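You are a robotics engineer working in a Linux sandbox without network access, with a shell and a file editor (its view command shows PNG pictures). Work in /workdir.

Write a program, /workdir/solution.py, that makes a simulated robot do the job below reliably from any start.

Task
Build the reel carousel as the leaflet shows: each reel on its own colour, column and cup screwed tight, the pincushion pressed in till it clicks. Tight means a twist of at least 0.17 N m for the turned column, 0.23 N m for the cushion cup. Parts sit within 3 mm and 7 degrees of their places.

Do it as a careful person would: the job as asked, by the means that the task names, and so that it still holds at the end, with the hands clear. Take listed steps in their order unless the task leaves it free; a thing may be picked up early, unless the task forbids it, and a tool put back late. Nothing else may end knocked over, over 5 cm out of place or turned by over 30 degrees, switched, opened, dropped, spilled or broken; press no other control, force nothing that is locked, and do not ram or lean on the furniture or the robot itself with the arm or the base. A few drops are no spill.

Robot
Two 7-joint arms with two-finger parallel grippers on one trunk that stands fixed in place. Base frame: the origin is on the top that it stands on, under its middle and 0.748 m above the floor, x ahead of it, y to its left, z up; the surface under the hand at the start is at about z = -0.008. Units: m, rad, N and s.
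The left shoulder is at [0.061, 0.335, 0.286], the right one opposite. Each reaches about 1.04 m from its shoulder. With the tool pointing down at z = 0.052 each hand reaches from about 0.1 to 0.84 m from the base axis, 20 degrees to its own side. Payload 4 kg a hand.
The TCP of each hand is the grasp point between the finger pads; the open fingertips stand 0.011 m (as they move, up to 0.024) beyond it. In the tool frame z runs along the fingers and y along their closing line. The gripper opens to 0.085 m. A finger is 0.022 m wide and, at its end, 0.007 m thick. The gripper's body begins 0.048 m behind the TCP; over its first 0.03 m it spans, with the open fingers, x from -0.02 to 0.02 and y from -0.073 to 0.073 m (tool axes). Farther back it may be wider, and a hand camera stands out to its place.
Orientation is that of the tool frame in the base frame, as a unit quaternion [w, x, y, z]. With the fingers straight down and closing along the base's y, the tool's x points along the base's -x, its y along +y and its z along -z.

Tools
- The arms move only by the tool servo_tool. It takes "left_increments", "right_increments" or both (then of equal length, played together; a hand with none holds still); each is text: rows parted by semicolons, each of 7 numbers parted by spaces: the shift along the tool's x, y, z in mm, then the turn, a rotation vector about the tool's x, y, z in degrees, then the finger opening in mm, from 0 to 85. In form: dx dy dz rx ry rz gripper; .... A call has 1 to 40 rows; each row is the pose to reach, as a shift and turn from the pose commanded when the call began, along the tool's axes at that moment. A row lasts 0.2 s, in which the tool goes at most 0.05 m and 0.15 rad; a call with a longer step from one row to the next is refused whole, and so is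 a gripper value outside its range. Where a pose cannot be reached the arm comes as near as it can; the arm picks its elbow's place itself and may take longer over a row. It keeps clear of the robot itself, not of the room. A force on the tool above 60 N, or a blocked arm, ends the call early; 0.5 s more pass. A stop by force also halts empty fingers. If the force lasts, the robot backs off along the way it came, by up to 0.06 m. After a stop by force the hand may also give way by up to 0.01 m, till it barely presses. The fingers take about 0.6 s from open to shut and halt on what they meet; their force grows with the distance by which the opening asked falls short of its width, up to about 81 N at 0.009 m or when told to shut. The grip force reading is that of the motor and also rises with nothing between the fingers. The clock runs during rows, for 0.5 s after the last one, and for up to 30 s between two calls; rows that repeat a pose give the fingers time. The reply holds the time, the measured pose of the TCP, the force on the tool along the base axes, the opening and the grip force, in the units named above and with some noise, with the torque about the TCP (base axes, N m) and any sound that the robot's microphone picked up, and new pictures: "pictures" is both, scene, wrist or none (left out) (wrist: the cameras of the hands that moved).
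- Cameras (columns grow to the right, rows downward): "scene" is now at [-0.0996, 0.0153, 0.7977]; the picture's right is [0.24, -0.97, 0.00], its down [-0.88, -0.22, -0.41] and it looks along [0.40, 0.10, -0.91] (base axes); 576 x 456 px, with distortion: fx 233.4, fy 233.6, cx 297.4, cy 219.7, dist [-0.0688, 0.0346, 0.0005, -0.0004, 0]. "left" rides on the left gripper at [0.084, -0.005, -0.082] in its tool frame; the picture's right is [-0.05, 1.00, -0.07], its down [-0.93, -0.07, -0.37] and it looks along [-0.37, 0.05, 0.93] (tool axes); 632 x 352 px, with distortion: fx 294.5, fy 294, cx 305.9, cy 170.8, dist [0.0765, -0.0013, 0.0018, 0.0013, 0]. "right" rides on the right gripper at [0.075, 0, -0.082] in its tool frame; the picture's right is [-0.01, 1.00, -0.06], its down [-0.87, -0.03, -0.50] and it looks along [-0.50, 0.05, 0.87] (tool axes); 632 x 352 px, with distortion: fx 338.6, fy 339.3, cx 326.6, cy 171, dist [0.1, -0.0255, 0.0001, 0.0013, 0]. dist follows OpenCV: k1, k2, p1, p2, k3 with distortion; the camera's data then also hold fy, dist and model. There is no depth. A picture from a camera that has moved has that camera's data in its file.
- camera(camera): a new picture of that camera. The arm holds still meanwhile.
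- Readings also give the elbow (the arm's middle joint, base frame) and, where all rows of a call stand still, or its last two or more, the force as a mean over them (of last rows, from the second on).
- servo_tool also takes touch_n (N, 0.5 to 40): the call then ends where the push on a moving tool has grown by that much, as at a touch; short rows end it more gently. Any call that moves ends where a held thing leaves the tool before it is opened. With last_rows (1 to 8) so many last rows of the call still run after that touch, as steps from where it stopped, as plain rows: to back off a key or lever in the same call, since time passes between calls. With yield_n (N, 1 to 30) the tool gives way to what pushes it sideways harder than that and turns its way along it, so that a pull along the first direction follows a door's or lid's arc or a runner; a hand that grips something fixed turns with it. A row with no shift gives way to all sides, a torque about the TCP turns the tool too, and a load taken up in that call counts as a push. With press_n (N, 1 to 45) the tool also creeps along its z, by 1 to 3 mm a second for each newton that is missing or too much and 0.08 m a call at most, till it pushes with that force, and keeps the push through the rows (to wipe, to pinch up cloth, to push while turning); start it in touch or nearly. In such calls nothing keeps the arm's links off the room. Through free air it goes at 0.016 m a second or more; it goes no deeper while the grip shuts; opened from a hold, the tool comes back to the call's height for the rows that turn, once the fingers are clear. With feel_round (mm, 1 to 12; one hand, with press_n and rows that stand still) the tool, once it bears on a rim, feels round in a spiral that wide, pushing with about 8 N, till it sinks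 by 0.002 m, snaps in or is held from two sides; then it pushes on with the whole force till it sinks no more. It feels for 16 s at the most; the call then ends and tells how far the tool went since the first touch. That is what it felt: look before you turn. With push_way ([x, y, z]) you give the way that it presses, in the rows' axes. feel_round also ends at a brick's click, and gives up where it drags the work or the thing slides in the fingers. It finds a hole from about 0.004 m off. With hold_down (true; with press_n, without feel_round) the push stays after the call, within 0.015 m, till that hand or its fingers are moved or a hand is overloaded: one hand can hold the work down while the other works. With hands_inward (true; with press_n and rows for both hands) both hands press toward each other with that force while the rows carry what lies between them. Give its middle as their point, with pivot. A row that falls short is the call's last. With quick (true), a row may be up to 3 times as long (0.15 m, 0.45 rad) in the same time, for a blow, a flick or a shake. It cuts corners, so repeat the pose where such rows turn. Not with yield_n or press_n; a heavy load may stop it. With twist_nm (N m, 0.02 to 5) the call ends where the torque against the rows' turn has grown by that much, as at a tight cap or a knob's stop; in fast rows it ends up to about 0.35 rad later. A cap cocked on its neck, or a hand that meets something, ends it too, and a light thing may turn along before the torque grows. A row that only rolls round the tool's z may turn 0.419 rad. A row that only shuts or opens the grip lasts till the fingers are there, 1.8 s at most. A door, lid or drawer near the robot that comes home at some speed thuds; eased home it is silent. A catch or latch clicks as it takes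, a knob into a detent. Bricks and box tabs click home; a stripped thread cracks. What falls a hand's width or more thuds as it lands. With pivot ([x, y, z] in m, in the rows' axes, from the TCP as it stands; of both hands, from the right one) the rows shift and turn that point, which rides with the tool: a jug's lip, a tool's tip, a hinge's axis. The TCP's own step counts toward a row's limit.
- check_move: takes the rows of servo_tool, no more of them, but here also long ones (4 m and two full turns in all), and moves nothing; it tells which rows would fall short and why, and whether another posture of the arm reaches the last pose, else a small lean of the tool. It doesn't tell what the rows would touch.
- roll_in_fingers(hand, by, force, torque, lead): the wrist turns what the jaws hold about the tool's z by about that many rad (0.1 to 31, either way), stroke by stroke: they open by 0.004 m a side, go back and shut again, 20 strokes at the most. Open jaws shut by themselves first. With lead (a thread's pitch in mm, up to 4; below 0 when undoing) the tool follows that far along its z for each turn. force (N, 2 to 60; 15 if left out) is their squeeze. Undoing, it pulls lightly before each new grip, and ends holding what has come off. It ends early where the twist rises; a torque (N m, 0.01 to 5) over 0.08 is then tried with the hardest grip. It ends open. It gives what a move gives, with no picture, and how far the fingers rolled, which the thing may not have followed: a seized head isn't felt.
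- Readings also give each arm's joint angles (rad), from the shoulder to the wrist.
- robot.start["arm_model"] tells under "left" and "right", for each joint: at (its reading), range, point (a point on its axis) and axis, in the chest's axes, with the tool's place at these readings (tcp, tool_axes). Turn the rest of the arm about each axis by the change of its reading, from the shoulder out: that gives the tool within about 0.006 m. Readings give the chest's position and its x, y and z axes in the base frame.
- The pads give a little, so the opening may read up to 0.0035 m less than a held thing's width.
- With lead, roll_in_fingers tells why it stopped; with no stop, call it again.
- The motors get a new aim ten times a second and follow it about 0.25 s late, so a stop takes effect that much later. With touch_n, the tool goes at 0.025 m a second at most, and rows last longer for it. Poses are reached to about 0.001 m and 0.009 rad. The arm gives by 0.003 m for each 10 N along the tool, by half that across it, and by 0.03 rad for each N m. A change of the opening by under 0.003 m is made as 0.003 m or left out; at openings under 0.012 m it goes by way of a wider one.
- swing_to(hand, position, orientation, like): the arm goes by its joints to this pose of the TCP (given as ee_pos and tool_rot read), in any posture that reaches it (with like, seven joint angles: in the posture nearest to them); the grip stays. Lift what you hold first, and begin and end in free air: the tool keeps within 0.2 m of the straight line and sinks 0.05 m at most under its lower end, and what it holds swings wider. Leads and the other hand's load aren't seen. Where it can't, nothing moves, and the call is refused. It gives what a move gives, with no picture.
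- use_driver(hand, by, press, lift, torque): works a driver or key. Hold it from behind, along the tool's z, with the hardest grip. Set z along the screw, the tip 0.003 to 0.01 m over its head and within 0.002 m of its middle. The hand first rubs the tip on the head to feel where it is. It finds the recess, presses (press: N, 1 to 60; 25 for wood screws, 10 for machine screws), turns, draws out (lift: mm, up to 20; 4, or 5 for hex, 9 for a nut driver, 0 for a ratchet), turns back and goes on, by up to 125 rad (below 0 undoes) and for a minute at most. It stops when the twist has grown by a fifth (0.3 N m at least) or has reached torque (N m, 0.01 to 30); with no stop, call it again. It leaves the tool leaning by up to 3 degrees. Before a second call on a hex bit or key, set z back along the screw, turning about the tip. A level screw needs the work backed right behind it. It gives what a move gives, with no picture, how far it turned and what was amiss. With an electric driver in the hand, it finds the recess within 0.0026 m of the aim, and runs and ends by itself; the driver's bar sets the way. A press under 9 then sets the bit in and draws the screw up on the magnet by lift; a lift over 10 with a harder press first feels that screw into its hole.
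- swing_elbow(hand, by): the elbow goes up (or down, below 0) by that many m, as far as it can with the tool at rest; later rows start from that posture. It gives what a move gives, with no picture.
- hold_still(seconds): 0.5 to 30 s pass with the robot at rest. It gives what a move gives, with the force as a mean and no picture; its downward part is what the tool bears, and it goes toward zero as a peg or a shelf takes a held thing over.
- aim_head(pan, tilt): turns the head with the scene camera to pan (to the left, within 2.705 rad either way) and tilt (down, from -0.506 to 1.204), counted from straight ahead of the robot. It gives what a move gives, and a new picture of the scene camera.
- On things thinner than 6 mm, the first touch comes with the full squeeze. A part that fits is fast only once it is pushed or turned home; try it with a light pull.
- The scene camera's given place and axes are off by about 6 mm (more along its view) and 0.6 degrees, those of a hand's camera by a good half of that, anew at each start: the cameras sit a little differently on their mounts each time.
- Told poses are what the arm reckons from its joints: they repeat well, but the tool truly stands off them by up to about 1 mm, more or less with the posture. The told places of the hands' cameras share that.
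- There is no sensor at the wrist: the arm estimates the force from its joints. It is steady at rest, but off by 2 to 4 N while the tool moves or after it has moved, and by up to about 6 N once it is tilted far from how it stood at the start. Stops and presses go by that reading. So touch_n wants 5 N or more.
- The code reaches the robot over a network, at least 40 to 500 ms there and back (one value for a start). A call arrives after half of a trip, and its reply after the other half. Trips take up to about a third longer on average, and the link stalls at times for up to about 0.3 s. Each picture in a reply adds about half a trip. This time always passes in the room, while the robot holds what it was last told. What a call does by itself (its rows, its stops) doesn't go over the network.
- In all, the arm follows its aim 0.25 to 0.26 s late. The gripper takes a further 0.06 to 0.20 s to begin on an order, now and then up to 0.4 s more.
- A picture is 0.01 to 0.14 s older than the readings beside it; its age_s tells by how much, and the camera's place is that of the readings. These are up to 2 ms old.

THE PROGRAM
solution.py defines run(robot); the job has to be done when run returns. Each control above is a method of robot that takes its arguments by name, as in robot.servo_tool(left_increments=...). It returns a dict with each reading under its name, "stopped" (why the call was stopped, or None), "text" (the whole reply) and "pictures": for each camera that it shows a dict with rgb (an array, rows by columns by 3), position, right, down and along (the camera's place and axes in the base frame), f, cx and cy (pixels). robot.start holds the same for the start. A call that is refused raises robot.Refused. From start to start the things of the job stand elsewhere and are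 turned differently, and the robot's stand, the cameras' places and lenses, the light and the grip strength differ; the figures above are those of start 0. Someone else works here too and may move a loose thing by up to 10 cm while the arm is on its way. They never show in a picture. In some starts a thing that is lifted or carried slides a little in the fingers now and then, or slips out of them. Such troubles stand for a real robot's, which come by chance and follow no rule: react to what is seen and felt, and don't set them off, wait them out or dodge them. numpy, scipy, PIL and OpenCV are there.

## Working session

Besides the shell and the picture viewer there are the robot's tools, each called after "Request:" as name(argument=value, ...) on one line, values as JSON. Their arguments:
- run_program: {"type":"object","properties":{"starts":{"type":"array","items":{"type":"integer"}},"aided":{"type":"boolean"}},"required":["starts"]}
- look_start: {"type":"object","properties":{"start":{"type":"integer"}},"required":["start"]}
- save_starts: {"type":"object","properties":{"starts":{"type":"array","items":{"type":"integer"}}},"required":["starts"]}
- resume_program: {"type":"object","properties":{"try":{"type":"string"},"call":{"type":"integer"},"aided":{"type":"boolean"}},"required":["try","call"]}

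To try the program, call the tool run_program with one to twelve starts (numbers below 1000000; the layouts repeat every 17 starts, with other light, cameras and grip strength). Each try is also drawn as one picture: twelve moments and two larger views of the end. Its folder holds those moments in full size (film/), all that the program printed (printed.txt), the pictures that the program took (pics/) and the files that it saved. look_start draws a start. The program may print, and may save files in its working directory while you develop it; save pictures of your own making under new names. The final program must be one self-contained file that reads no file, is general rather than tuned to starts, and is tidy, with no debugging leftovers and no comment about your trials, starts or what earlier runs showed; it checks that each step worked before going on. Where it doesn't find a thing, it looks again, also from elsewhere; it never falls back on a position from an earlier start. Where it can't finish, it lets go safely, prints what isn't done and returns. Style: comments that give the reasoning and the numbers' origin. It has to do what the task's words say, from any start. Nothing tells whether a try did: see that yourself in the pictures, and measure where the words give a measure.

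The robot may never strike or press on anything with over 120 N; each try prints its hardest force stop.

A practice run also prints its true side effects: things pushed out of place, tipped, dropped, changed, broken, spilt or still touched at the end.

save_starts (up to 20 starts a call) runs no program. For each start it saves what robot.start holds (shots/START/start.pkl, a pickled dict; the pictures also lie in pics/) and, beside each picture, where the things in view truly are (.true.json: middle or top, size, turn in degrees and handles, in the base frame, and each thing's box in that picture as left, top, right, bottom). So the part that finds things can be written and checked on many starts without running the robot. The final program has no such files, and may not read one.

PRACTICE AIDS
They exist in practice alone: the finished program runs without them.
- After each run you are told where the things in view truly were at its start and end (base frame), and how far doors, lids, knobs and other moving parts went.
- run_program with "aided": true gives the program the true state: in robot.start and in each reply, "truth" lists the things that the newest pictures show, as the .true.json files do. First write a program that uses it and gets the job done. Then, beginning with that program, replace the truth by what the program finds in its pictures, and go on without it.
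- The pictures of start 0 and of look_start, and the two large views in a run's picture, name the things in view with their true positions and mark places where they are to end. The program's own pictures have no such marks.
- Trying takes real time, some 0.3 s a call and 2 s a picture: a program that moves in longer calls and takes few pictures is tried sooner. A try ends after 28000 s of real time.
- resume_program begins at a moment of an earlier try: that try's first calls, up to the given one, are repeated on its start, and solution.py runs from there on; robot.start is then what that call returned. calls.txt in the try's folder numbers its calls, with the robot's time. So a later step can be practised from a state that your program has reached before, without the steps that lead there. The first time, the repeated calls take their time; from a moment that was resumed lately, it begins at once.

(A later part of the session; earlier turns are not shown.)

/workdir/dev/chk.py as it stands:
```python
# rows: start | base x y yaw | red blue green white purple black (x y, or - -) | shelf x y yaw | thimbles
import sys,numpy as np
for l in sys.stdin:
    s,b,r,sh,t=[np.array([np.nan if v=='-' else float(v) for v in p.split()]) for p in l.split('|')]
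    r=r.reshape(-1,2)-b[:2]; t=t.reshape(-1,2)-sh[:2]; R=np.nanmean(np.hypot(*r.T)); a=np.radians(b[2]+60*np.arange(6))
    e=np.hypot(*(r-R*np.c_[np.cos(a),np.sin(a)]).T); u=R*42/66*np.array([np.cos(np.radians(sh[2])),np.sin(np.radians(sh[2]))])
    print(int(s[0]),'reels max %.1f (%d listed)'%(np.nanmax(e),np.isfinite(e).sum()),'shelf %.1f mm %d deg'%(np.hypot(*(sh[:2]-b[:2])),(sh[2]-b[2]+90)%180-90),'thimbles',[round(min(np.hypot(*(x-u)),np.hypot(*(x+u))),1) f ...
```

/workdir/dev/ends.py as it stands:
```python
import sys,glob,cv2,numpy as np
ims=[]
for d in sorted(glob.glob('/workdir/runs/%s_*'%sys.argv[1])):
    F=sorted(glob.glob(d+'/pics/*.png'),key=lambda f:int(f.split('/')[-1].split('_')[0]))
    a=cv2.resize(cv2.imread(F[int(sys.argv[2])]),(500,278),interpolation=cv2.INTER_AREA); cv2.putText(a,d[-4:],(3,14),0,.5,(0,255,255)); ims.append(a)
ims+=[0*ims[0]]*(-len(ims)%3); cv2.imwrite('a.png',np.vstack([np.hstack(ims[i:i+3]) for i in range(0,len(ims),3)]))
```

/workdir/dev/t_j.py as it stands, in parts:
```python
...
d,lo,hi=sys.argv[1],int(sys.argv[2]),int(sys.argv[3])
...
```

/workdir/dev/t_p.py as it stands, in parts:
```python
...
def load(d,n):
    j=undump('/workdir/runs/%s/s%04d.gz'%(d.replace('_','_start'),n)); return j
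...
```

Request:
run_program(starts=[1022,1023,1024,1025,1026,1027,1028,1029,1030,1031,1032,1033])

```text
start 1022: the program ran to its end; ended at 1061 s after 574 calls; force stops 0; side effects: none; picture: runs/051_start1022/film.png
truly, at the start (base frame, m): carousel base middle [0.216, 0.063, 0.008], turned 66.0 degrees; red cotton reel middle [0.125, -0.213, 0.012], turned 79.0 degrees; reel dowel middle [0.194, 0.415, 0.03], turned -178.0 degrees; blue cotton reel middle [0.156, -0.277, 0.012], turned -99.0 degrees; reel dowel middle [0.191, 0.374, 0.03], turned 35.0 degrees; green cotton reel middle [0.126, -0.038, 0.012], turned 55.0 degrees; reel dowel middle [0.188, 0.333, 0.03], turned -169.0 degrees; white cotton reel middle [0.397, 0.128, 0.012], turned 111.0 degrees; reel dowel middle [0.186, 0.292, 0.03], turned 93.0 degrees; purple cotton reel middle [0.205, -0.192, 0.012], turned 167.0 degrees; reel dowel middle [0.183, 0.251, 0.03], turned 82.0 degrees; black cotton reel middle [0.262, -0.073, 0.012], turned -138.0 degrees; thimble shelf middle [0.382, 0.299, 0.002], turned -19.0 degrees; steel thimble middle [0.382, -0.028, 0.003], turned 91.0 degrees; steel thimble middle [0.357, -0.3, 0.003], turned -158.0 degrees; turned column middle [0.476, 0.467, 0.008], turned -102.0 degrees
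truly, at the end (base frame, m): carousel base middle [0.223, 0.065, 0.008], turned -20.0 degrees; red cotton reel middle [0.287, 0.042, 0.035], turned 24.0 degrees; blue cotton reel middle [0.276, 0.108, 0.035], turned 102.0 degrees; green cotton reel middle [0.212, 0.132, 0.035], turned 31.0 degrees; reel dowel middle [0.275, 0.108, 0.03], turned -150.0 degrees; white cotton reel middle [0.159, 0.088, 0.035], turned 12.0 degrees; reel dowel middle [0.287, 0.042, 0.03], turned 84.0 degrees; purple cotton reel middle [0.171, 0.022, 0.035], turned 143.0 degrees; reel dowel middle [0.235, -0.002, 0.03], turned 102.0 degrees; black cotton reel middle [0.234, -0.001, 0.035], turned 138.0 degrees; thimble shelf middle [0.222, 0.065, 0.122], turned -19.0 degrees; steel thimble middle [0.263, 0.051, 0.131], turned 135.0 degrees; steel thimble middle [0.183, 0.079, 0.131], turned 22.0 degrees; cushion cup middle [0.223, 0.065, 0.145], turned -117.0 degrees; red pincushion middle [0.223, 0.065, 0.169], turned -147.0 degrees
The column is tight.
The cup is tight.
The pincushion has clicked.
The carousel is built.

start 1023: the program ran to its end; ended at 1268 s after 647 calls; force stops 0; side effects: none; picture: runs/051_start1023/film.png
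truly, at the start (base frame, m): carousel base middle [0.368, -0.117, 0.015], turned -104.0 degrees; reel dowel middle [0.095, 0.238, 0.037], turned 75.0 degrees; red cotton reel middle [0.267, -0.231, 0.019], turned 6.0 degrees; reel dowel middle [0.104, 0.196, 0.037], turned 32.0 degrees; blue cotton reel middle [0.244, -0.365, 0.019], turned 114.0 degrees; reel dowel middle [0.113, 0.154, 0.037], turned -18.0 degrees; green cotton reel middle [0.334, -0.461, 0.019], turned -141.0 degrees; white cotton reel middle [0.338, -0.393, 0.019], turned 26.0 degrees; purple cotton reel middle [0.4, -0.247, 0.019], turned 54.0 degrees; black cotton reel middle [0.497, -0.325, 0.019], turned -103.0 degrees; thimble shelf middle [0.547, 0.233, 0.008], turned 89.0 degrees; steel thimble middle [0.139, -0.325, 0.009], turned -174.0 degrees; steel thimble middle [0.541, -0.398, 0.009], turned -39.0 degrees; turned column middle [0.373, 0.167, 0.015], turned 41.0 degrees; cushion cup middle [0.246, -0.283, 0.011], turned -120.0 degrees; red pincushion middle [0.447, -0.392, 0.016], turned 6.0 degrees
truly, at the end (base frame, m): carousel base middle [0.373, -0.115, 0.015], turned -113.0 degrees; reel dowel middle [0.416, -0.171, 0.037], turned 92.0 degrees; red cotton reel middle [0.345, -0.18, 0.043], turned -113.0 degrees; reel dowel middle [0.345, -0.18, 0.037], turned 33.0 degrees; blue cotton reel middle [0.416, -0.171, 0.043], turned -4.0 degrees; reel dowel middle [0.302, -0.123, 0.037], turned -47.0 degrees; green cotton reel middle [0.443, -0.106, 0.043], turned -94.0 degrees; white cotton reel middle [0.4, -0.05, 0.043], turned 57.0 degrees; purple cotton reel middle [0.331, -0.059, 0.043], turned 101.0 degrees; reel dowel middle [0.444, -0.106, 0.037], turned -174.0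 degrees; black cotton reel middle [0.303, -0.124, 0.043], turned 18.0 degrees; thimble shelf middle [0.372, -0.115, 0.135], turned 68.0 degrees; steel thimble middle [0.356, -0.156, 0.144], turned 66.0 degrees; steel thimble middle [0.39, -0.074, 0.144], turned 96.0 degrees; turned column middle [0.373, -0.115, 0.087], turned 62.0 degrees; cushion cup middle [0.373, -0.115, 0.158], turned -123.0 degrees
The column is tight.
The cup is tight.
The pincushion has clicked.
The carousel is built.

start 1024: the program ran to its end; ended at 1152 s after 576 calls; force stops 0; side effects: none; picture: runs/051_start1024/film.png
truly, at the start (base frame, m): carousel base middle [0.388, 0.24, 0.009], turned -105.0 degrees; reel dowel middle [0.418, 0.611, 0.03], turned -37.0 degrees; red cotton reel middle [0.441, 0.125, 0.013], turned -1.0 degrees; reel dowel middle [0.399, 0.576, 0.03], turned -115.0 degrees; blue cotton reel middle [0.418, 0.051, 0.013], turned 156.0 degrees; reel dowel middle [0.38, 0.541, 0.03], turned -1.0 degrees; green cotton reel middle [0.299, -0.013, 0.013], turned -56.0 degrees; reel dowel middle [0.361, 0.506, 0.03], turned -125.0 degrees; white cotton reel middle [0.248, 0.063, 0.013], turned -139.0 degrees; reel dowel middle [0.342, 0.471, 0.03], turned -17.0 degrees; purple cotton reel middle [0.25, 0.179, 0.013], turned -146.0 degrees; reel dowel middle [0.323, 0.437, 0.03], turned -100.0 degrees; black cotton reel middle [0.111, -0.08, 0.013], turned 168.0 degrees; thimble shelf middle [0.208, 0.467, 0.003], turned -42.0 degrees; steel thimble middle [0.391, 0.011, 0.004], turned 82.0 degrees; steel thimble middle [0.235, 0.114, 0.004], turned -153.0 degrees
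truly, at the end (base frame, m): carousel base middle [0.384, 0.243, 0.009], turned -96.0 degrees; red cotton reel middle [0.377, 0.178, 0.035], turned -25.0 degrees; blue cotton reel middle [0.436, 0.205, 0.035], turned 71.0 degrees; reel dowel middle [0.325, 0.217, 0.03], turned -25.0 degrees; reel dowel middle [0.331, 0.282, 0.03], turned -164.0 degrees; white cotton reel middle [0.391, 0.309, 0.035], turned -179.0 degrees; reel dowel middle [0.391, 0.308, 0.03], turned -10.0 degrees; purple cotton reel middle [0.332, 0.282, 0.035], turned 38.0 degrees; black cotton reel middle [0.324, 0.217, 0.035], turned -171.0 degrees; thimble shelf middle [0.384, 0.242, 0.119], turned -97.0 degrees; steel thimble middle [0.389, 0.284, 0.128], turned -99.0 degrees; steel thimble middle [0.379, 0.202, 0.128], turned 162.0 degrees; turned column middle [0.384, 0.243, 0.075], turned 142.0 degrees; cushion cup middle [0.384, 0.243, 0.141], turned 170.0 degrees; red pincushion middle [0.384, 0.243, 0.164], turned 67.0 degrees; white miller figure middle [0.133, -0.766, 0.026], turned -99.0 degrees
The column is tight.
The cup is tight.
The pincushion has clicked.
The carousel is built.

start 1025: the program ran to its end; ended at 1067 s after 615 calls; force stops 0; side effects: none; picture: runs/051_start1025/film.png
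truly, at the start (base frame, m): carousel base middle [0.337, -0.203, 0.016], turned -90.0 degrees; reel dowel middle [0.269, 0.177, 0.038], turned 25.0 degrees; reel dowel middle [0.259, 0.136, 0.038], turned -35.0 degrees; blue cotton reel middle [0.358, -0.368, 0.02], turned 100.0 degrees; reel dowel middle [0.249, 0.095, 0.038], turned -55.0 degrees; green cotton reel middle [0.186, -0.129, 0.02], turned 45.0 degrees; reel dowel middle [0.239, 0.053, 0.038], turned -20.0 degrees; white cotton reel middle [0.231, -0.392, 0.02], turned -89.0 degrees; reel dowel middle [0.229, 0.012, 0.038], turned -124.0 degrees; purple cotton reel middle [0.062, -0.52, 0.02], turned 112.0 degrees; reel dowel middle [0.219, -0.029, 0.038], turned 84.0 degrees; black cotton reel middle [0.159, -0.194, 0.02], turned -75.0 degrees; thimble shelf middle [0.367, 0.003, 0.009], turned 18.0 degrees; steel thimble middle [0.075, -0.243, 0.01], turned -147.0 degrees; steel thimble middle [0.358, -0.566, 0.01], turned -65.0 degrees; turned column middle [0.45, 0.214, 0.016], turned 91.0 degrees
truly, at the end (base frame, m): carousel base middle [0.337, -0.202, 0.016], turned -87.0 degrees; red cotton reel middle [0.34, -0.271, 0.043], turned -49.0 degrees; blue cotton reel middle [0.399, -0.234, 0.043], turned 147.0 degrees; green cotton reel middle [0.395, -0.164, 0.043], turned 47.0 degrees; reel dowel middle [0.275, -0.17, 0.038], turned -49.0 degrees; white cotton reel middle [0.334, -0.132, 0.043], turned -13.0 degrees; reel dowel middle [0.334, -0.132, 0.038], turned -153.0 degrees; purple cotton reel middle [0.276, -0.17, 0.043], turned -81.0 degrees; reel dowel middle [0.396, -0.164, 0.038], turned 101.0 degrees; black cotton reel middle [0.278, -0.238, 0.043], turned -163.0 degrees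; thimble shelf middle [0.337, -0.202, 0.134], turned -87.0 degrees; steel thimble middle [0.335, -0.158, 0.143], turned -87.0 degrees; steel thimble middle [0.339, -0.246, 0.143], turned -126.0 degrees; turned column middle [0.337, -0.202, 0.087], turned 91.0 degrees; cushion cup middle [0.337, -0.202, 0.157], turned -77.0 degrees; red pincushion middle [0.337, -0.202, 0.182], turned 4.0 degrees
The column is tight.
The cup is tight.
The pincushion has clicked.
The carousel is built.

start 1026: the program ran to its end; ended at 1267 s after 699 calls; force stops 0; side effects: none; picture: runs/051_start1026/film.png
truly, at the start (base frame, m): carousel base middle [0.394, -0.057, 0.011], turned 70.0 degrees; red cotton reel middle [0.316, -0.405, 0.015], turned -42.0 degrees; blue cotton reel middle [0.165, -0.148, 0.015], turned 53.0 degrees; green cotton reel middle [0.234, -0.236, 0.015], turned -24.0 degrees; white cotton reel middle [0.38, -0.404, 0.015], turned -168.0 degrees; purple cotton reel middle [0.375, -0.356, 0.015], turned 25.0 degrees; black cotton reel middle [0.438, -0.309, 0.015], turned -93.0 degrees; thimble shelf middle [0.332, 0.154, 0.005], turned 53.0 degrees; steel thimble middle [0.5, -0.283, 0.006], turned 56.0 degrees; steel thimble middle [0.17, -0.327, 0.006], turned 10.0 degrees; turned column middle [0.31, 0.296, 0.011], turned 80.0 degrees; cushion cup middle [0.341, -0.229, 0.007], turned -122.0 degrees; red pincushion middle [0.46, -0.43, 0.012], turned 105.0 degrees; leaflet middle [0.604, 0.002, 0.136], turned -84.0 degrees; sail cross middle [0.46, -0.583, 0.036], turned -83.0 degrees; sail holder middle [0.46, -0.583, 0.016], turned -83.0 degrees
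truly, at the end (base frame, m): carousel base middle [0.42, -0.065, 0.011], turned 116.0 degrees; reel dowel middle [0.484, -0.07, 0.031], turned -129.0 degrees; red cotton reel middle [0.393, -0.009, 0.036], turned -59.0 degrees; reel dowel middle [0.448, -0.123, 0.031], turned 157.0 degrees; blue cotton reel middle [0.358, -0.061, 0.036], turned 6.0 degrees; reel dowel middle [0.385, -0.118, 0.031], turned -140.0 degrees; green cotton reel middle [0.385, -0.119, 0.036], turned -162.0 degrees; reel dowel middle [0.357, -0.06, 0.031], turned 70.0 degrees; white cotton reel middle [0.449, -0.123, 0.036], turned 115.0 degrees; reel dowel middle [0.393, -0.008, 0.031], turned 157.0 degrees; purple cotton reel middle [0.484, -0.071, 0.036], turned -52.0 degrees; black cotton reel middle [0.457, -0.013, 0.036], turned 131.0 degrees; thimble shelf middle [0.42, -0.065, 0.118], turned 116.0 degrees; steel thimble middle [0.403, -0.028, 0.127], turned 146.0 degrees; steel thimble middle [0.438, -0.101, 0.127], turned -50.0 degrees; turned column middle [0.42, -0.065, 0.076], turned -179.0 degrees
The column is tight.
Trying again: the reel is not where it was.
The cup is tight.
The pincushion has clicked.
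The carousel is built.

start 1027: the program ran to its end; ended at 1037 s after 558 calls; force stops 0; side effects: none; picture: runs/051_start1027/film.png
truly, at the start (base frame, m): carousel base middle [0.364, 0.408, 0.012], turned -62.0 degrees; reel dowel middle [0.099, 0.705, 0.034], turned -130.0 degrees; red cotton reel middle [0.164, 0.246, 0.016], turned 120.0 degrees; reel dowel middle [0.125, 0.671, 0.034], turned -142.0 degrees; blue cotton reel middle [0.241, 0.3, 0.016], turned 53.0 degrees; reel dowel middle [0.15, 0.638, 0.034], turned 24.0 degrees; green cotton reel middle [0.13, 0.435, 0.016], turned 166.0 degrees; reel dowel middle [0.175, 0.604, 0.034], turned 98.0 degrees; white cotton reel middle [0.551, -0.036, 0.016], turned 1.0 degrees; reel dowel middle [0.201, 0.57, 0.034], turned 37.0 degrees; purple cotton reel middle [0.406, 0.118, 0.016], turned 119.0 degrees; reel dowel middle [0.226, 0.536, 0.034], turned -82.0 degrees; black cotton reel middle [0.265, 0.137, 0.016], turned 94.0 degrees; thimble shelf middle [0.383, 0.581, 0.006], turned -94.0 degrees; steel thimble middle [0.333, 0.055, 0.007], turned 16.0 degrees; steel thimble middle [0.186, 0.103, 0.007], turned -56.0 degrees
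truly, at the end (base frame, m): carousel base middle [0.363, 0.414, 0.012], turned -66.0 degrees; red cotton reel middle [0.391, 0.35, 0.039], turned -31.0 degrees; reel dowel middle [0.322, 0.358, 0.034], turned -141.0 degrees; reel dowel middle [0.293, 0.422, 0.034], turned 9.0 degrees; green cotton reel middle [0.403, 0.47, 0.039], turned 150.0 degrees; reel dowel middle [0.334, 0.478, 0.034], turned 142.0 degrees; white cotton reel middle [0.335, 0.479, 0.039], turned -15.0 degrees; reel dowel middle [0.403, 0.471, 0.034], turned 36.0 degrees; purple cotton reel middle [0.293, 0.421, 0.039], turned -2.0 degrees; black cotton reel middle [0.322, 0.359, 0.039], turned -115.0 degrees; thimble shelf middle [0.363, 0.414, 0.129], turned -65.0 degrees; steel thimble middle [0.344, 0.455, 0.139], turned -158.0 degrees; steel thimble middle [0.382, 0.374, 0.139], turned -55.0 degrees; turned column middle [0.363, 0.414, 0.083], turned 59.0 degrees; cushion cup middle [0.363, 0.414, 0.153], turned -176.0 degrees; red pincushion middle [0.363, 0.414, 0.178], turned 101.0 degrees
The column is tight.
The cup is tight.
The pincushion has clicked.
The carousel is built.

start 1028: the program ran to its end; ended at 1229 s after 651 calls; force stops 0; side effects: none; picture: runs/051_start1028/film.png
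truly, at the start (base frame, m): carousel base middle [0.228, 0.152, 0.007], turned -67.0 degrees; reel dowel middle [0.314, 0.533, 0.027], turned 95.0 degrees; red cotton reel middle [0.438, -0.003, 0.011], turned 93.0 degrees; reel dowel middle [0.292, 0.502, 0.027], turned -33.0 degrees; blue cotton reel middle [0.491, -0.159, 0.011], turned -166.0 degrees; reel dowel middle [0.269, 0.47, 0.027], turned -160.0 degrees; green cotton reel middle [0.458, -0.053, 0.011], turned 135.0 degrees; reel dowel middle [0.247, 0.438, 0.027], turned -138.0 degrees; white cotton reel middle [0.458, 0.055, 0.011], turned 161.0 degrees; reel dowel middle [0.225, 0.407, 0.027], turned 163.0 degrees; purple cotton reel middle [0.398, 0.1, 0.011], turned 5.0 degrees; reel dowel middle [0.203, 0.375, 0.027], turned -131.0 degrees; black cotton reel middle [0.463, -0.23, 0.011], turned 172.0 degrees; thimble shelf middle [0.493, 0.542, 0.001], turned 79.0 degrees; steel thimble middle [0.273, -0.08, 0.002], turned -161.0 degrees; steel thimble middle [0.316, -0.137, 0.002], turned 147.0 degrees
truly, at the end (base frame, m): carousel base middle [0.221, 0.151, 0.007], turned -67.0 degrees; reel dowel middle [0.285, 0.143, 0.027], turned -9.0 degrees; red cotton reel middle [0.246, 0.092, 0.032], turned 94.0 degrees; reel dowel middle [0.246, 0.092, 0.027], turned 116.0 degrees; blue cotton reel middle [0.284, 0.143, 0.032], turned 134.0 degrees; reel dowel middle [0.183, 0.1, 0.027], turned 79.0 degrees; white cotton reel middle [0.197, 0.21, 0.032], turned -153.0 degrees; purple cotton reel middle [0.158, 0.159, 0.032], turned 111.0 degrees; black cotton reel middle [0.183, 0.1, 0.032], turned -112.0 degrees; thimble shelf middle [0.221, 0.151, 0.114], turned -68.0 degrees; steel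 thimble middle [0.237, 0.113, 0.123], turned 169.0 degrees; steel thimble middle [0.207, 0.189, 0.123], turned -108.0 degrees; turned column middle [0.221, 0.151, 0.072], turned -29.0 degrees; cushion cup middle [0.221, 0.151, 0.136], turned -172.0 degrees; red pincushion middle [0.221, 0.151, 0.159], turned 125.0 degrees
Trying again: the fingers don't hold the column.
The column is tight.
The cup is tight.
The pincushion has clicked.
The carousel is built.

start 1029: the program ran to its end; ended at 1040 s after 593 calls; force stops 0; side effects: none; picture: runs/051_start1029/film.png
truly, at the start (base frame, m): carousel base middle [0.314, 0.18, 0.015], turned -81.0 degrees; reel dowel middle [0.326, 0.502, 0.035], turned -62.0 degrees; red cotton reel middle [0.448, 0.082, 0.019], turned 31.0 degrees; reel dowel middle [0.322, 0.464, 0.035], turned -1.0 degrees; blue cotton reel middle [0.268, -0.212, 0.019], turned 91.0 degrees; reel dowel middle [0.318, 0.425, 0.035], turned 94.0 degrees; green cotton reel middle [0.451, 0.209, 0.019], turned 64.0 degrees; reel dowel middle [0.314, 0.387, 0.035], turned -150.0 degrees; white cotton reel middle [0.453, -0.215, 0.019], turned -61.0 degrees; reel dowel middle [0.31, 0.349, 0.035], turned 70.0 degrees; purple cotton reel middle [0.137, -0.05, 0.019], turned 153.0 degrees; reel dowel middle [0.306, 0.31, 0.035], turned -98.0 degrees; black cotton reel middle [0.153, -0.102, 0.019], turned 104.0 degrees; thimble shelf middle [0.474, 0.371, 0.009], turned -125.0 degrees; steel thimble middle [0.415, -0.026, 0.01], turned -120.0 degrees; steel thimble middle [0.31, -0.028, 0.01], turned 178.0 degrees
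truly, at the end (base frame, m): carousel base middle [0.322, 0.183, 0.015], turned -82.0 degrees; reel dowel middle [0.382, 0.16, 0.035], turned -156.0 degrees; red cotton reel middle [0.331, 0.12, 0.04], turned -18.0 degrees; blue cotton reel middle [0.381, 0.159, 0.04], turned 115.0 degrees; green cotton reel middle [0.372, 0.222, 0.04], turned -1.0 degrees; white cotton reel middle [0.314, 0.247, 0.04], turned 83.0 degrees; reel dowel middle [0.313, 0.246, 0.035], turned -31.0 degrees; purple cotton reel middle [0.263, 0.208, 0.04], turned 163.0 degrees; reel dowel middle [0.372, 0.223, 0.035], turned -121.0 degrees; black cotton reel middle [0.273, 0.144, 0.04], turned 35.0 degrees; thimble shelf middle [0.323, 0.184, 0.122], turned 97.0 degrees; steel thimble middle [0.317, 0.224, 0.131], turned 61.0 degrees; steel thimble middle [0.328, 0.144, 0.131], turned 72.0 degrees; turned column middle [0.322, 0.183, 0.08], turned 158.0 degrees; cushion cup middle [0.322, 0.183, 0.143], turned 132.0 degrees; red pincushion middle [0.322, 0.183, 0.166], turned -131.0 degrees
The column is tight.
The cup is tight.
The pincushion has clicked.
The carousel is built.

start 1030: the program ran to its end; ended at 1082 s after 600 calls; force stops 0; side effects: none; picture: runs/051_start1030/film.png
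truly, at the start (base frame, m): carousel base middle [0.386, 0.103, 0.018], turned 82.0 degrees; red cotton reel middle [0.155, -0.044, 0.022], turned -100.0 degrees; blue cotton reel middle [0.398, -0.06, 0.022], turned 31.0 degrees; green cotton reel middle [0.306, -0.054, 0.022], turned -102.0 degrees; reel dowel middle [0.179, 0.398, 0.04], turned -124.0 degrees; white cotton reel middle [0.369, -0.117, 0.022], turned 125.0 degrees; reel dowel middle [0.171, 0.356, 0.04], turned 21.0 degrees; purple cotton reel middle [0.593, -0.251, 0.022], turned 130.0 degrees; reel dowel middle [0.163, 0.314, 0.04], turned -5.0 degrees; black cotton reel middle [0.313, 0.288, 0.022], turned -159.0 degrees; thimble shelf middle [0.357, 0.429, 0.011], turned 108.0 degrees; steel thimble middle [0.187, 0.175, 0.012], turned -110.0 degrees; steel thimble middle [0.504, -0.102, 0.012], turned -100.0 degrees; turned column middle [0.305, 0.634, 0.017], turned -52.0 degrees; cushion cup middle [0.238, 0.113, 0.013], turned -107.0 degrees; red pincushion middle [0.459, -0.024, 0.018], turned 59.0 degrees
truly, at the end (base frame, m): carousel base middle [0.382, 0.105, 0.018], turned 71.0 degrees; reel dowel middle [0.428, 0.052, 0.04], turned -119.0 degrees; red cotton reel middle [0.406, 0.172, 0.045], turned -107.0 degrees; blue cotton reel middle [0.336, 0.159, 0.045], turned -178.0 degrees; green cotton reel middle [0.312, 0.093, 0.045], turned -140.0 degrees; white cotton reel middle [0.359, 0.039, 0.045], turned 87.0 degrees; reel dowel middle [0.406, 0.172, 0.04], turned 104.0 degrees; purple cotton reel middle [0.427, 0.052, 0.045], turned -88.0 degrees; black cotton reel middle [0.452, 0.118, 0.045], turned 178.0 degrees; thimble shelf middle [0.381, 0.105, 0.136], turned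 71.0 degrees; steel thimble middle [0.367, 0.063, 0.146], turned 85.0 degrees; steel thimble middle [0.396, 0.148, 0.146], turned 81.0 degrees; turned column middle [0.382, 0.105, 0.089], turned -175.0 degrees; cushion cup middle [0.382, 0.105, 0.16], turned -21.0 degrees; red pincushion middle [0.382, 0.105, 0.185], turned -45.0 degrees
Trying again: the left hand was stopped on its way: stopped in row 4 (left hand): the held thing left the tool; the commanded pose is now the measured one.
The column is tight.
The cup is tight.
The pincushion has clicked.
The carousel is built.

start 1031: the program ran to its end; ended at 1362 s after 629 calls; force stops 0; side effects: none; picture: runs/051_start1031/film.png
truly, at the start (base frame, m): carousel base middle [0.338, 0.082, 0.009], turned -96.0 degrees; red cotton reel middle [0.579, -0.199, 0.012], turned -179.0 degrees; reel dowel middle [0.197, 0.413, 0.028], turned 32.0 degrees; blue cotton reel middle [0.347, -0.14, 0.012], turned -130.0 degrees; reel dowel middle [0.199, 0.375, 0.028], turned -14.0 degrees; green cotton reel middle [0.389, -0.079, 0.012], turned 108.0 degrees; reel dowel middle [0.201, 0.337, 0.028], turned 1.0 degrees; white cotton reel middle [0.623, -0.139, 0.012], turned 109.0 degrees; reel dowel middle [0.202, 0.299, 0.028], turned 31.0 degrees; purple cotton reel middle [0.301, -0.248, 0.012], turned 74.0 degrees; reel dowel middle [0.204, 0.261, 0.028], turned -123.0 degrees; black cotton reel middle [0.17, -0.001, 0.012], turned -2.0 degrees; thimble shelf middle [0.35, 0.312, 0.003], turned 116.0 degrees; steel thimble middle [0.347, -0.293, 0.004], turned -62.0 degrees; steel thimble middle [0.47, -0.056, 0.004], turned 121.0 degrees; turned column middle [0.0, 0.181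, 0.008], turned -135.0 degrees
truly, at the end (base frame, m): carousel base middle [0.338, 0.083, 0.009], turned -95.0 degrees; reel dowel middle [0.389, 0.047, 0.028], turned -9.0 degrees; red cotton reel middle [0.333, 0.02, 0.033], turned -149.0 degrees; reel dowel middle [0.333, 0.02, 0.028], turned 70.0 degrees; blue cotton reel middle [0.389, 0.047, 0.033], turned -85.0 degrees; green cotton reel middle [0.394, 0.11, 0.033], turned 122.0 degrees; white cotton reel middle [0.344, 0.146, 0.033], turned -146.0 degrees; purple cotton reel middle [0.286, 0.119, 0.033], turned 89.0 degrees; reel dowel middle [0.395, 0.109, 0.028], turned -168.0 degrees; black cotton reel middle [0.282, 0.056, 0.033], turned -92.0 degrees; thimble shelf middle [0.338, 0.082, 0.114], turned -93.0 degrees; steel thimble middle [0.341, 0.122, 0.123], turned -17.0 degrees; steel thimble middle [0.335, 0.043, 0.123], turned -149.0 degrees; turned column middle [0.338, 0.083, 0.072], turned -61.0 degrees; cushion cup middle [0.338, 0.083, 0.135], turned 147.0 degrees; red pincushion middle [0.338, 0.083, 0.158], turned 139.0 degrees
The column is tight.
The cup is tight.
The pincushion has clicked.
The carousel is built.

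start 1032: the program ran to its end; ended at 1113 s after 632 calls; force stops 0; side effects: none; picture: runs/051_start1032/film.png
truly, at the start (base frame, m): carousel base middle [0.291, 0.045, 0.01], turned -100.0 degrees; red cotton reel middle [0.148, -0.019, 0.014], turned 124.0 degrees; blue cotton reel middle [0.213, -0.211, 0.014], turned -104.0 degrees; reel dowel middle [0.182, 0.404, 0.031], turned 149.0 degrees; green cotton reel middle [0.153, -0.248, 0.014], turned -6.0 degrees; reel dowel middle [0.181, 0.366, 0.031], turned -122.0 degrees; white cotton reel middle [0.138, -0.107, 0.014], turned -178.0 degrees; reel dowel middle [0.18, 0.327, 0.031], turned -23.0 degrees; purple cotton reel middle [0.063, -0.245, 0.014], turned -74.0 degrees; reel dowel middle [0.178, 0.289, 0.031], turned -144.0 degrees; black cotton reel middle [0.303, -0.314, 0.014], turned 168.0 degrees; thimble shelf middle [0.278, 0.284, 0.005], turned 157.0 degrees; steel thimble middle [0.31, -0.235, 0.006], turned 119.0 degrees; steel thimble middle [0.1, 0.022, 0.006], turned 42.0 degrees; turned column middle [0.445, 0.339, 0.01], turned -110.0 degrees; cushion cup middle [0.391, -0.089, 0.007], turned -162.0 degrees
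truly, at the end (base frame, m): carousel base middle [0.291, 0.044, 0.01], turned -111.0 degrees; red cotton reel middle [0.268, -0.016, 0.036], turned 95.0 degrees; reel dowel middle [0.268, -0.016, 0.031], turned 124.0 degrees; blue cotton reel middle [0.33, -0.006, 0.036], turned -43.0 degrees; reel dowel middle [0.228, 0.033, 0.031], turned 44.0 degrees; reel dowel middle [0.251, 0.093, 0.031], turned 0.0 degrees; white cotton reel middle [0.313, 0.104, 0.036], turned 168.0 degrees; purple cotton reel middle [0.251, 0.093, 0.036], turned 92.0 degrees; black cotton reel middle [0.227, 0.033, 0.036], turned -27.0 degrees; thimble shelf middle [0.291, 0.044, 0.118], turned -111.0 degrees; steel thimble middle [0.306, 0.081, 0.126], turned -60.0 degrees; steel thimble middle [0.277, 0.007, 0.126], turned -48.0 degrees; cushion cup middle [0.291, 0.044, 0.139], turned 38.0 degrees; red pincushion middle [0.291, 0.044, 0.162], turned -95.0 degrees
The column is tight.
The cup is tight.
The pincushion has clicked.
The carousel is built.

start 1033: the program ran to its end; ended at 1093 s after 592 calls; force stops 0; side effects: none; picture: runs/051_start1033/film.png
truly, at the start (base frame, m): carousel base middle [0.419, 0.018, 0.014], turned 76.0 degrees; red cotton reel middle [0.193, 0.009, 0.018], turned 111.0 degrees; blue cotton reel middle [0.487, -0.207, 0.018], turned 118.0 degrees; green cotton reel middle [0.328, -0.171, 0.018], turned -135.0 degrees; white cotton reel middle [0.216, -0.355, 0.018], turned 28.0 degrees; purple cotton reel middle [0.41, -0.204, 0.018], turned -29.0 degrees; black cotton reel middle [0.255, -0.095, 0.018], turned 171.0 degrees; thimble shelf middle [0.413, 0.25, 0.009], turned 34.0 degrees; steel thimble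 middle [0.347, -0.353, 0.009], turned 131.0 degrees; steel thimble middle [0.427, -0.371, 0.009], turned 5.0 degrees; turned column middle [0.205, 0.349, 0.014], turned -170.0 degrees; cushion cup middle [0.196, -0.127, 0.01], turned -170.0 degrees; red pincushion middle [0.446, -0.145, 0.015], turned 175.0 degrees; leaflet middle [0.631, 0.031, 0.124], turned -80.0 degrees; sail cross middle [0.56, -0.476, 0.039], turned -51.0 degrees; sail holder middle [0.56, -0.476, 0.02], turned -51.0 degrees
truly, at the end (base frame, m): carousel base middle [0.413, 0.017, 0.014], turned 89.0 degrees; red cotton reel middle [0.413, 0.079, 0.038], turned 106.0 degrees; blue cotton reel middle [0.359, 0.049, 0.038], turned -157.0 degrees; green cotton reel middle [0.358, -0.013, 0.038], turned -125.0 degrees; reel dowel middle [0.36, 0.049, 0.034], turned 168.0 degrees; white cotton reel middle [0.412, -0.045, 0.038], turned -96.0 degrees; reel dowel middle [0.413, 0.079, 0.034], turned -120.0 degrees; reel dowel middle [0.466, 0.047, 0.034], turned 128.0 degrees; black cotton reel middle [0.466, 0.048, 0.038], turned 137.0 degrees; thimble shelf middle [0.413, 0.017, 0.118], turned 90.0 degrees; steel thimble middle [0.413, 0.055, 0.127], turned 146.0 degrees; steel thimble middle [0.413, -0.022, 0.127], turned -99.0 degrees; turned column middle [0.413, 0.017, 0.077], turned 34.0 degrees; cushion cup middle [0.413, 0.017, 0.139], turned 97.0 degrees; red pincushion middle [0.413, 0.017, 0.161], turned 84.0 degrees
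The column is tight.
The cup is tight.
The pincushion has clicked.
The carousel is built.
```

```bash
cd /workdir/dev && python3 chk.py <<'E'
1022|223 65 -20|287 42 276 108 212 132 159 88 171 22 234 -1|222 65 -19|263 51 183 79
1023|373 -115 -113|345 -180 416 -171 443 -106 400 -50 331 -59 303 -124|372 -115 68|356 -156 390 -74
1024|384 243 -96|377 178 436 205 - - 391 309 332 282 324 217|384 242 -97|389 284 379 202
1025|337 -202 -87|340 -271 399 -234 395 -164 334 -132 276 -170 278 -238|337 -202 -87|335 -158 339 -246
1026|420 -65 116|393 -9 358 -61 385 -119 449 -123 484 -71 457 -13|420 -65 116|403 -28 438 -101
1027|363 414 -66|391 350 - - 403 470 335 479 293 421 322 359|363 414 -65|344 455 382 374
1028|221 151 -67|246 92 284 143 - - 197 210 158 159 183 100|221 151 -68|237 113 207 189
1029|322 183 -82|331 120 381 159 372 222 314 247 263 208 273 144|323 184 97|317 224 328 144
1030|382 105 71|406 172 336 159 312 93 359 39 427 52 452 118|381 105 71|367 63 396 148
1031|338 83 -95|333 20 389 47 394 110 344 146 286 119 282 56|338 82 -93|341 122 335 43
1032|291 44 -111|268 -16 330 -6 - - 313 104 251 93 227 33|291 44 -111|306 81 277 7
1033|413 17 89|413 79 359 49 358 -13 412 -45 - - 466 48|413 17 90|413 55 413 -22
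E
python3 ends.py 051 -1; cat maxf.py | head -20
```

```text
1022 reels max 1.2 (6 listed) shelf 1.0 mm 1 deg thimbles [np.float64(0.2), np.float64(1.8)]
1023 reels max 0.7 (6 listed) shelf 1.0 mm 1 deg thimbles [np.float64(1.0), np.float64(1.3)]
1024 reels max 1.1 (5 listed) shelf 1.0 mm -1 deg thimbles [np.float64(0.8), np.float64(1.3)]
1025 reels max 2.0 (6 listed) shelf 0.0 mm 0 deg thimbles [np.float64(0.3), np.float64(0.3)]
1026 reels max 1.7 (6 listed) shelf 0.0 mm 0 deg thimbles [np.float64(1.0), np.float64(0.5)]
1027 reels max 1.4 (5 listed) shelf 0.0 mm 1 deg thimbles [np.float64(0.9), np.float64(0.3)]
1028 reels max 1.0 (5 listed) shelf 0.0 mm -1 deg thimbles [np.float64(0.9), np.float64(1.3)]
1029 reels max 1.3 (6 listed) shelf 1.4 mm -1 deg thimbles [np.float64(1.1), np.float64(0.2)]
1030 reels max 1.6 (6 listed) shelf 1.0 mm 0 deg thimbles [np.float64(0.8), np.float64(0.6)]
1031 reels max 1.0 (6 listed) shelf 1.0 mm 2 deg thimbles [np.float64(0.9), np.float64(1.3)]
1032 reels max 1.3 (5 listed) shelf 0.0 mm 0 deg thimbles [np.float64(1.1), np.float64(1.2)]
1033 reels max 1.6 (5 listed) shelf 0.0 mm 1 deg thimbles [np.float64(1.6), np.float64(0.6)]
import sys,re,glob,numpy as np
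for f in sorted(glob.glob('/workdir/runs/%s_*/log.txt'%sys.argv[1])):
    F=[(round(float(np.linalg.norm([float(x) for x in m[2].split(',')])),1),m[1]) for m in re.finditer(r'(#\d+) t\d+ [lr] n\d+  \[.*F \[(.*?)\].*/85 ',open(f,errors='ignore').read())]
    print(f[-17:-8],sorted(F)[-2:])
```

View /workdir/dev/a.png

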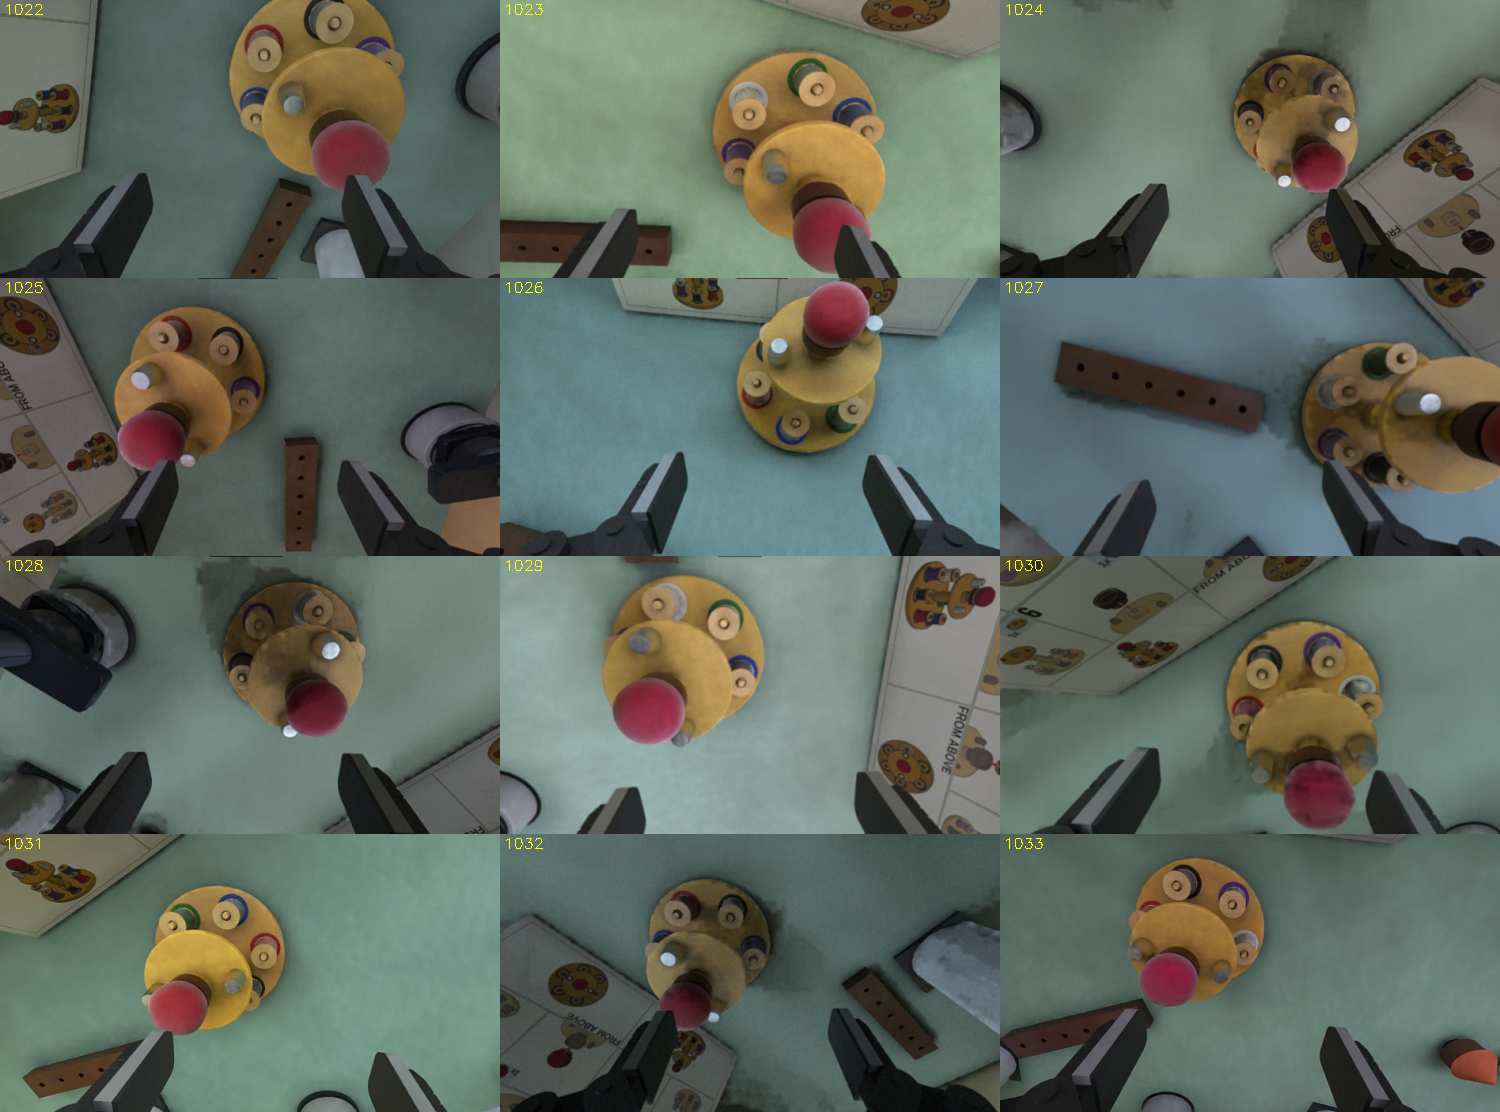

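```bash
cd /workdir && ls runs/051_start1024 runs/051_start1024/film && python3 -c "
from PIL import Image
print(Image.open('runs/051_start1024/film.png').size)"; ls runs/051_start1024/pics | tail -40 | tr '\n' ' '; cat dev/t3.py
```

```text
runs/051_start1024:
calls.txt
film
film.png
pics
printed.txt
solution.py

runs/051_start1024/film:
00_0s.png
01_31s.png
02_73s.png
03_121s.png
04_172s.png
05_267s.png
06_416s.png
07_574s.png
08_755s.png
09_886s.png
10_1035s.png
11_1152s.png
(1280, 1000)
575_left.json 575_left.png 582_left.json 582_left.png 589_left.json 589_left.png 591_left.json 591_left.png 601_left.json 601_left.png 608_left.json 608_left.png 609_left.json 609_left.png 611_left.json 611_left.png 612_left.json 612_left.png 613_left.json 613_left.png 615_left.json 615_left.png 616_left.json 616_left.png 618_left.json 618_left.png 619_left.json 619_left.png 621_left.json 621_left.png 622_left.json 622_left.png 623_left.json 623_left.png 625_left.json 625_left.png 626_left.json 626_left.png 628_left.json 628_left.png import sys,glob,cv2,numpy as np
d,a,b=sys.argv[1],int(sys.argv[2]),int(sys.argv[3]); ims=[]; W=int(sys.argv[4]) if len(sys.argv)>4 else 316; C=1900//W
for f in sorted(glob.glob('/workdir/runs/%s/pics/*.png'%d)):
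    n=f.split('/')[-1][:-4]
    if a<=int(n.split('_')[0])<=b:
        i=cv2.resize(cv2.imread(f),(W,W*352//632),interpolation=cv2.INTER_AREA); cv2.putText(i,n,(3,14),0,.5,(0,255,255)); ims.append(i)
ims+=[0*ims[0]]*(-len(ims)%C); cv2.imwrite('/workdir/dev/a.png',np.vstack([np.hstack(ims[i:i+C]) for i in range(0,len(ims),C)]))
```

View /workdir/runs/051_start1024/film.png

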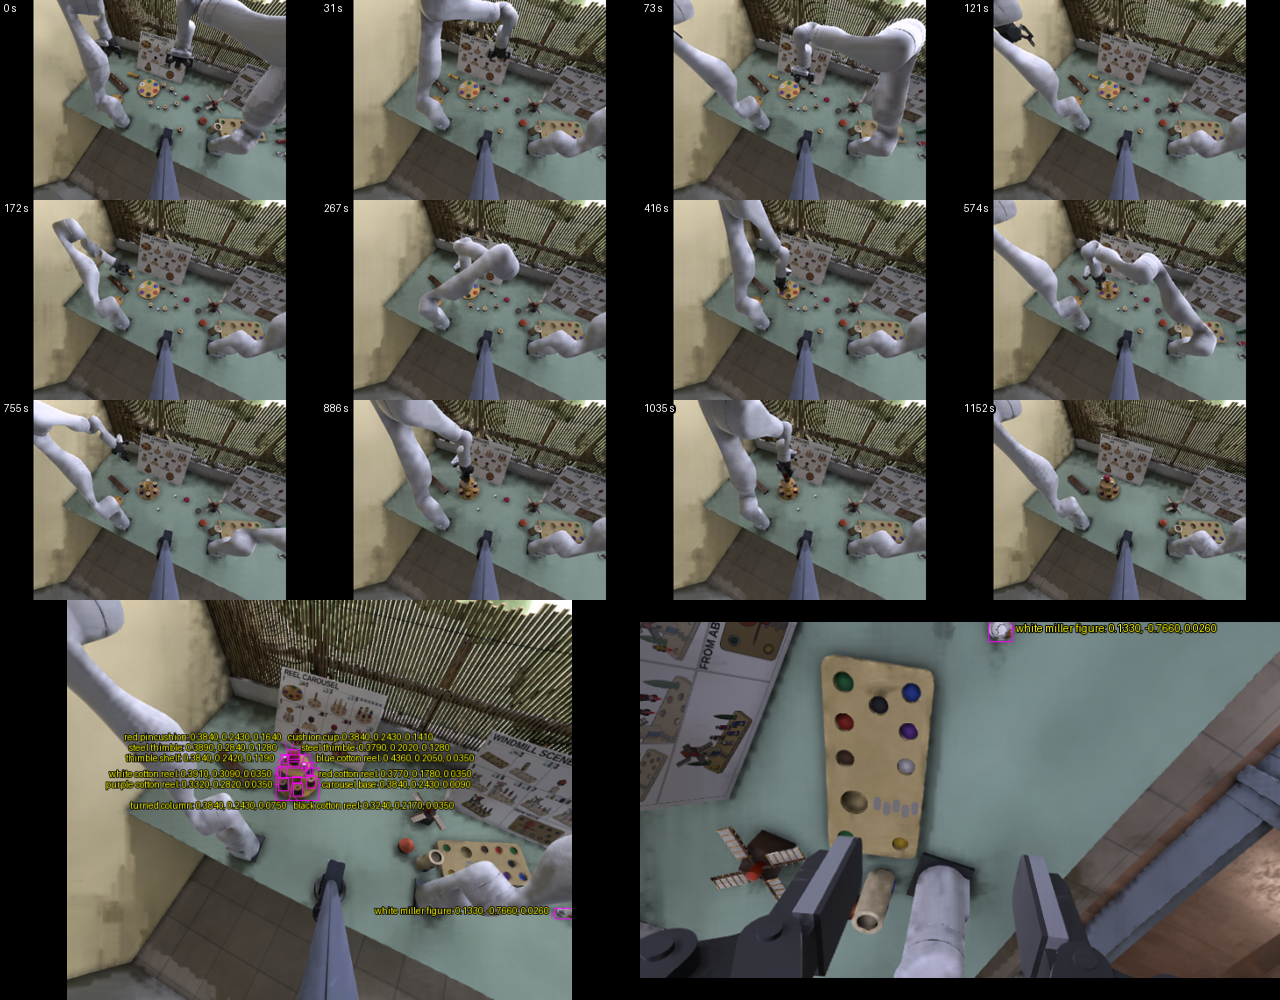

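```bash
cd /workdir/dev && cat > hid.py <<'E'
# crops of a given seat from the latest pictures in which the shelf and column don't hide it
import glob,json,cv2,numpy as np
Q=[(1024,'green',(.384,.243),(.444,.270,.035)),(1027,'blue',(.363,.414),(.433,.407,.039)),(1028,'green',(.221,.151),(.259,.202,.032)),(1032,'green',(.291,.044),(.354,.054,.036))]
rows=[]
for s,n,b,p in Q:
    p=np.array(p); out=[]
    for f in sorted(glob.glob('/workdir/runs/051_start%d/pics/*.png'%s))[::-1]:
        if 'scene' in f: continue
        c=json.load(open(f[:-4]+'.json')); o=np.array(c['position']); d=p-o
        x,y,z=[d@np.array(c[k]) for k in('right','down','along')]
        if z<.05: continue
        u,v=c['cx']+c['f']*x/z,c['cy']+c['f']*y/z
        q=p+(o-p)*(.085/(o[2]-p[2]))
        if np.hypot(*(q[:2]-b))<.075 or not(50<u<582 and 50<v<230): continue
        i=cv2.imread(f)[int(v)-50:int(v)+50,int(u)-50:int(u)+50]
        i=cv2.resize(np.clip(i*(200/np.percentile(i,98)),0,255).astype('u1'),(240,240),interpolation=cv2.INTER_CUBIC)
        cv2.putText(i,'%d %s %s'%(s,n,f.split('/')[-1][:-4]),(3,14),0,.5,(0,255,255)); out.append(i)
        if len(out)==5: break
    out+=[np.zeros((240,240,3),'u1')]*(5-len(out)); rows.append(np.hstack(out))
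cv2.imwrite('hidden_seats.png',np.vstack(rows))
E
cat ../runs/051_start1024/pics/628_left.json; python3 hid.py; cd .. ; cat dev/src/*.py | cmp - solution.py && cmp solution.py runs/051_start1033/solution.py && echo identical; grep -nE "open\(|imwrite|imread|pickle|truth|np\.save|np\.load|TODO|DEBUG|debug|start [0-9]|run [0-9]|trial|earlier run|practice" solution.py; grep -nE "^(import|from) " solution.py; grep -n "print(" solution.py
```

```text
{"position": [0.283, 0.2981, 0.3393], "right": [0.8514, 0.5242, -0.0201], "down": [0.4921, -0.7851, 0.376], "along": [0.1814, -0.33, -0.9264], "f": 284.4, "cx": 318.1, "cy": 178.6, "fy": 283.6, "dist": [0.1, -0.0377, -0.0002, 0.0009, 0], "model": "radial", "age_s": 0.055}identical
12:from collections import namedtuple
13:from contextlib import suppress
14:from copy import copy
15:from itertools import chain, permutations, product
17:import cv2
18:import numpy as np
19:from scipy import ndimage
20:from scipy.optimize import least_squares, linear_sum_assignment
21:from scipy.spatial.transform import Rotation
2193:                print(f"The {part.kind.name} is tight.")
2276:            print("The pincushion has clicked." if self.link.clicks else
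2327:                print(f"Trying again: {trouble}.")
2380:            print(f"Giving up: {trouble}.")
2383:    print("Not fitted: " + ", ".join(undone) if undone else "The carousel is built.")
```

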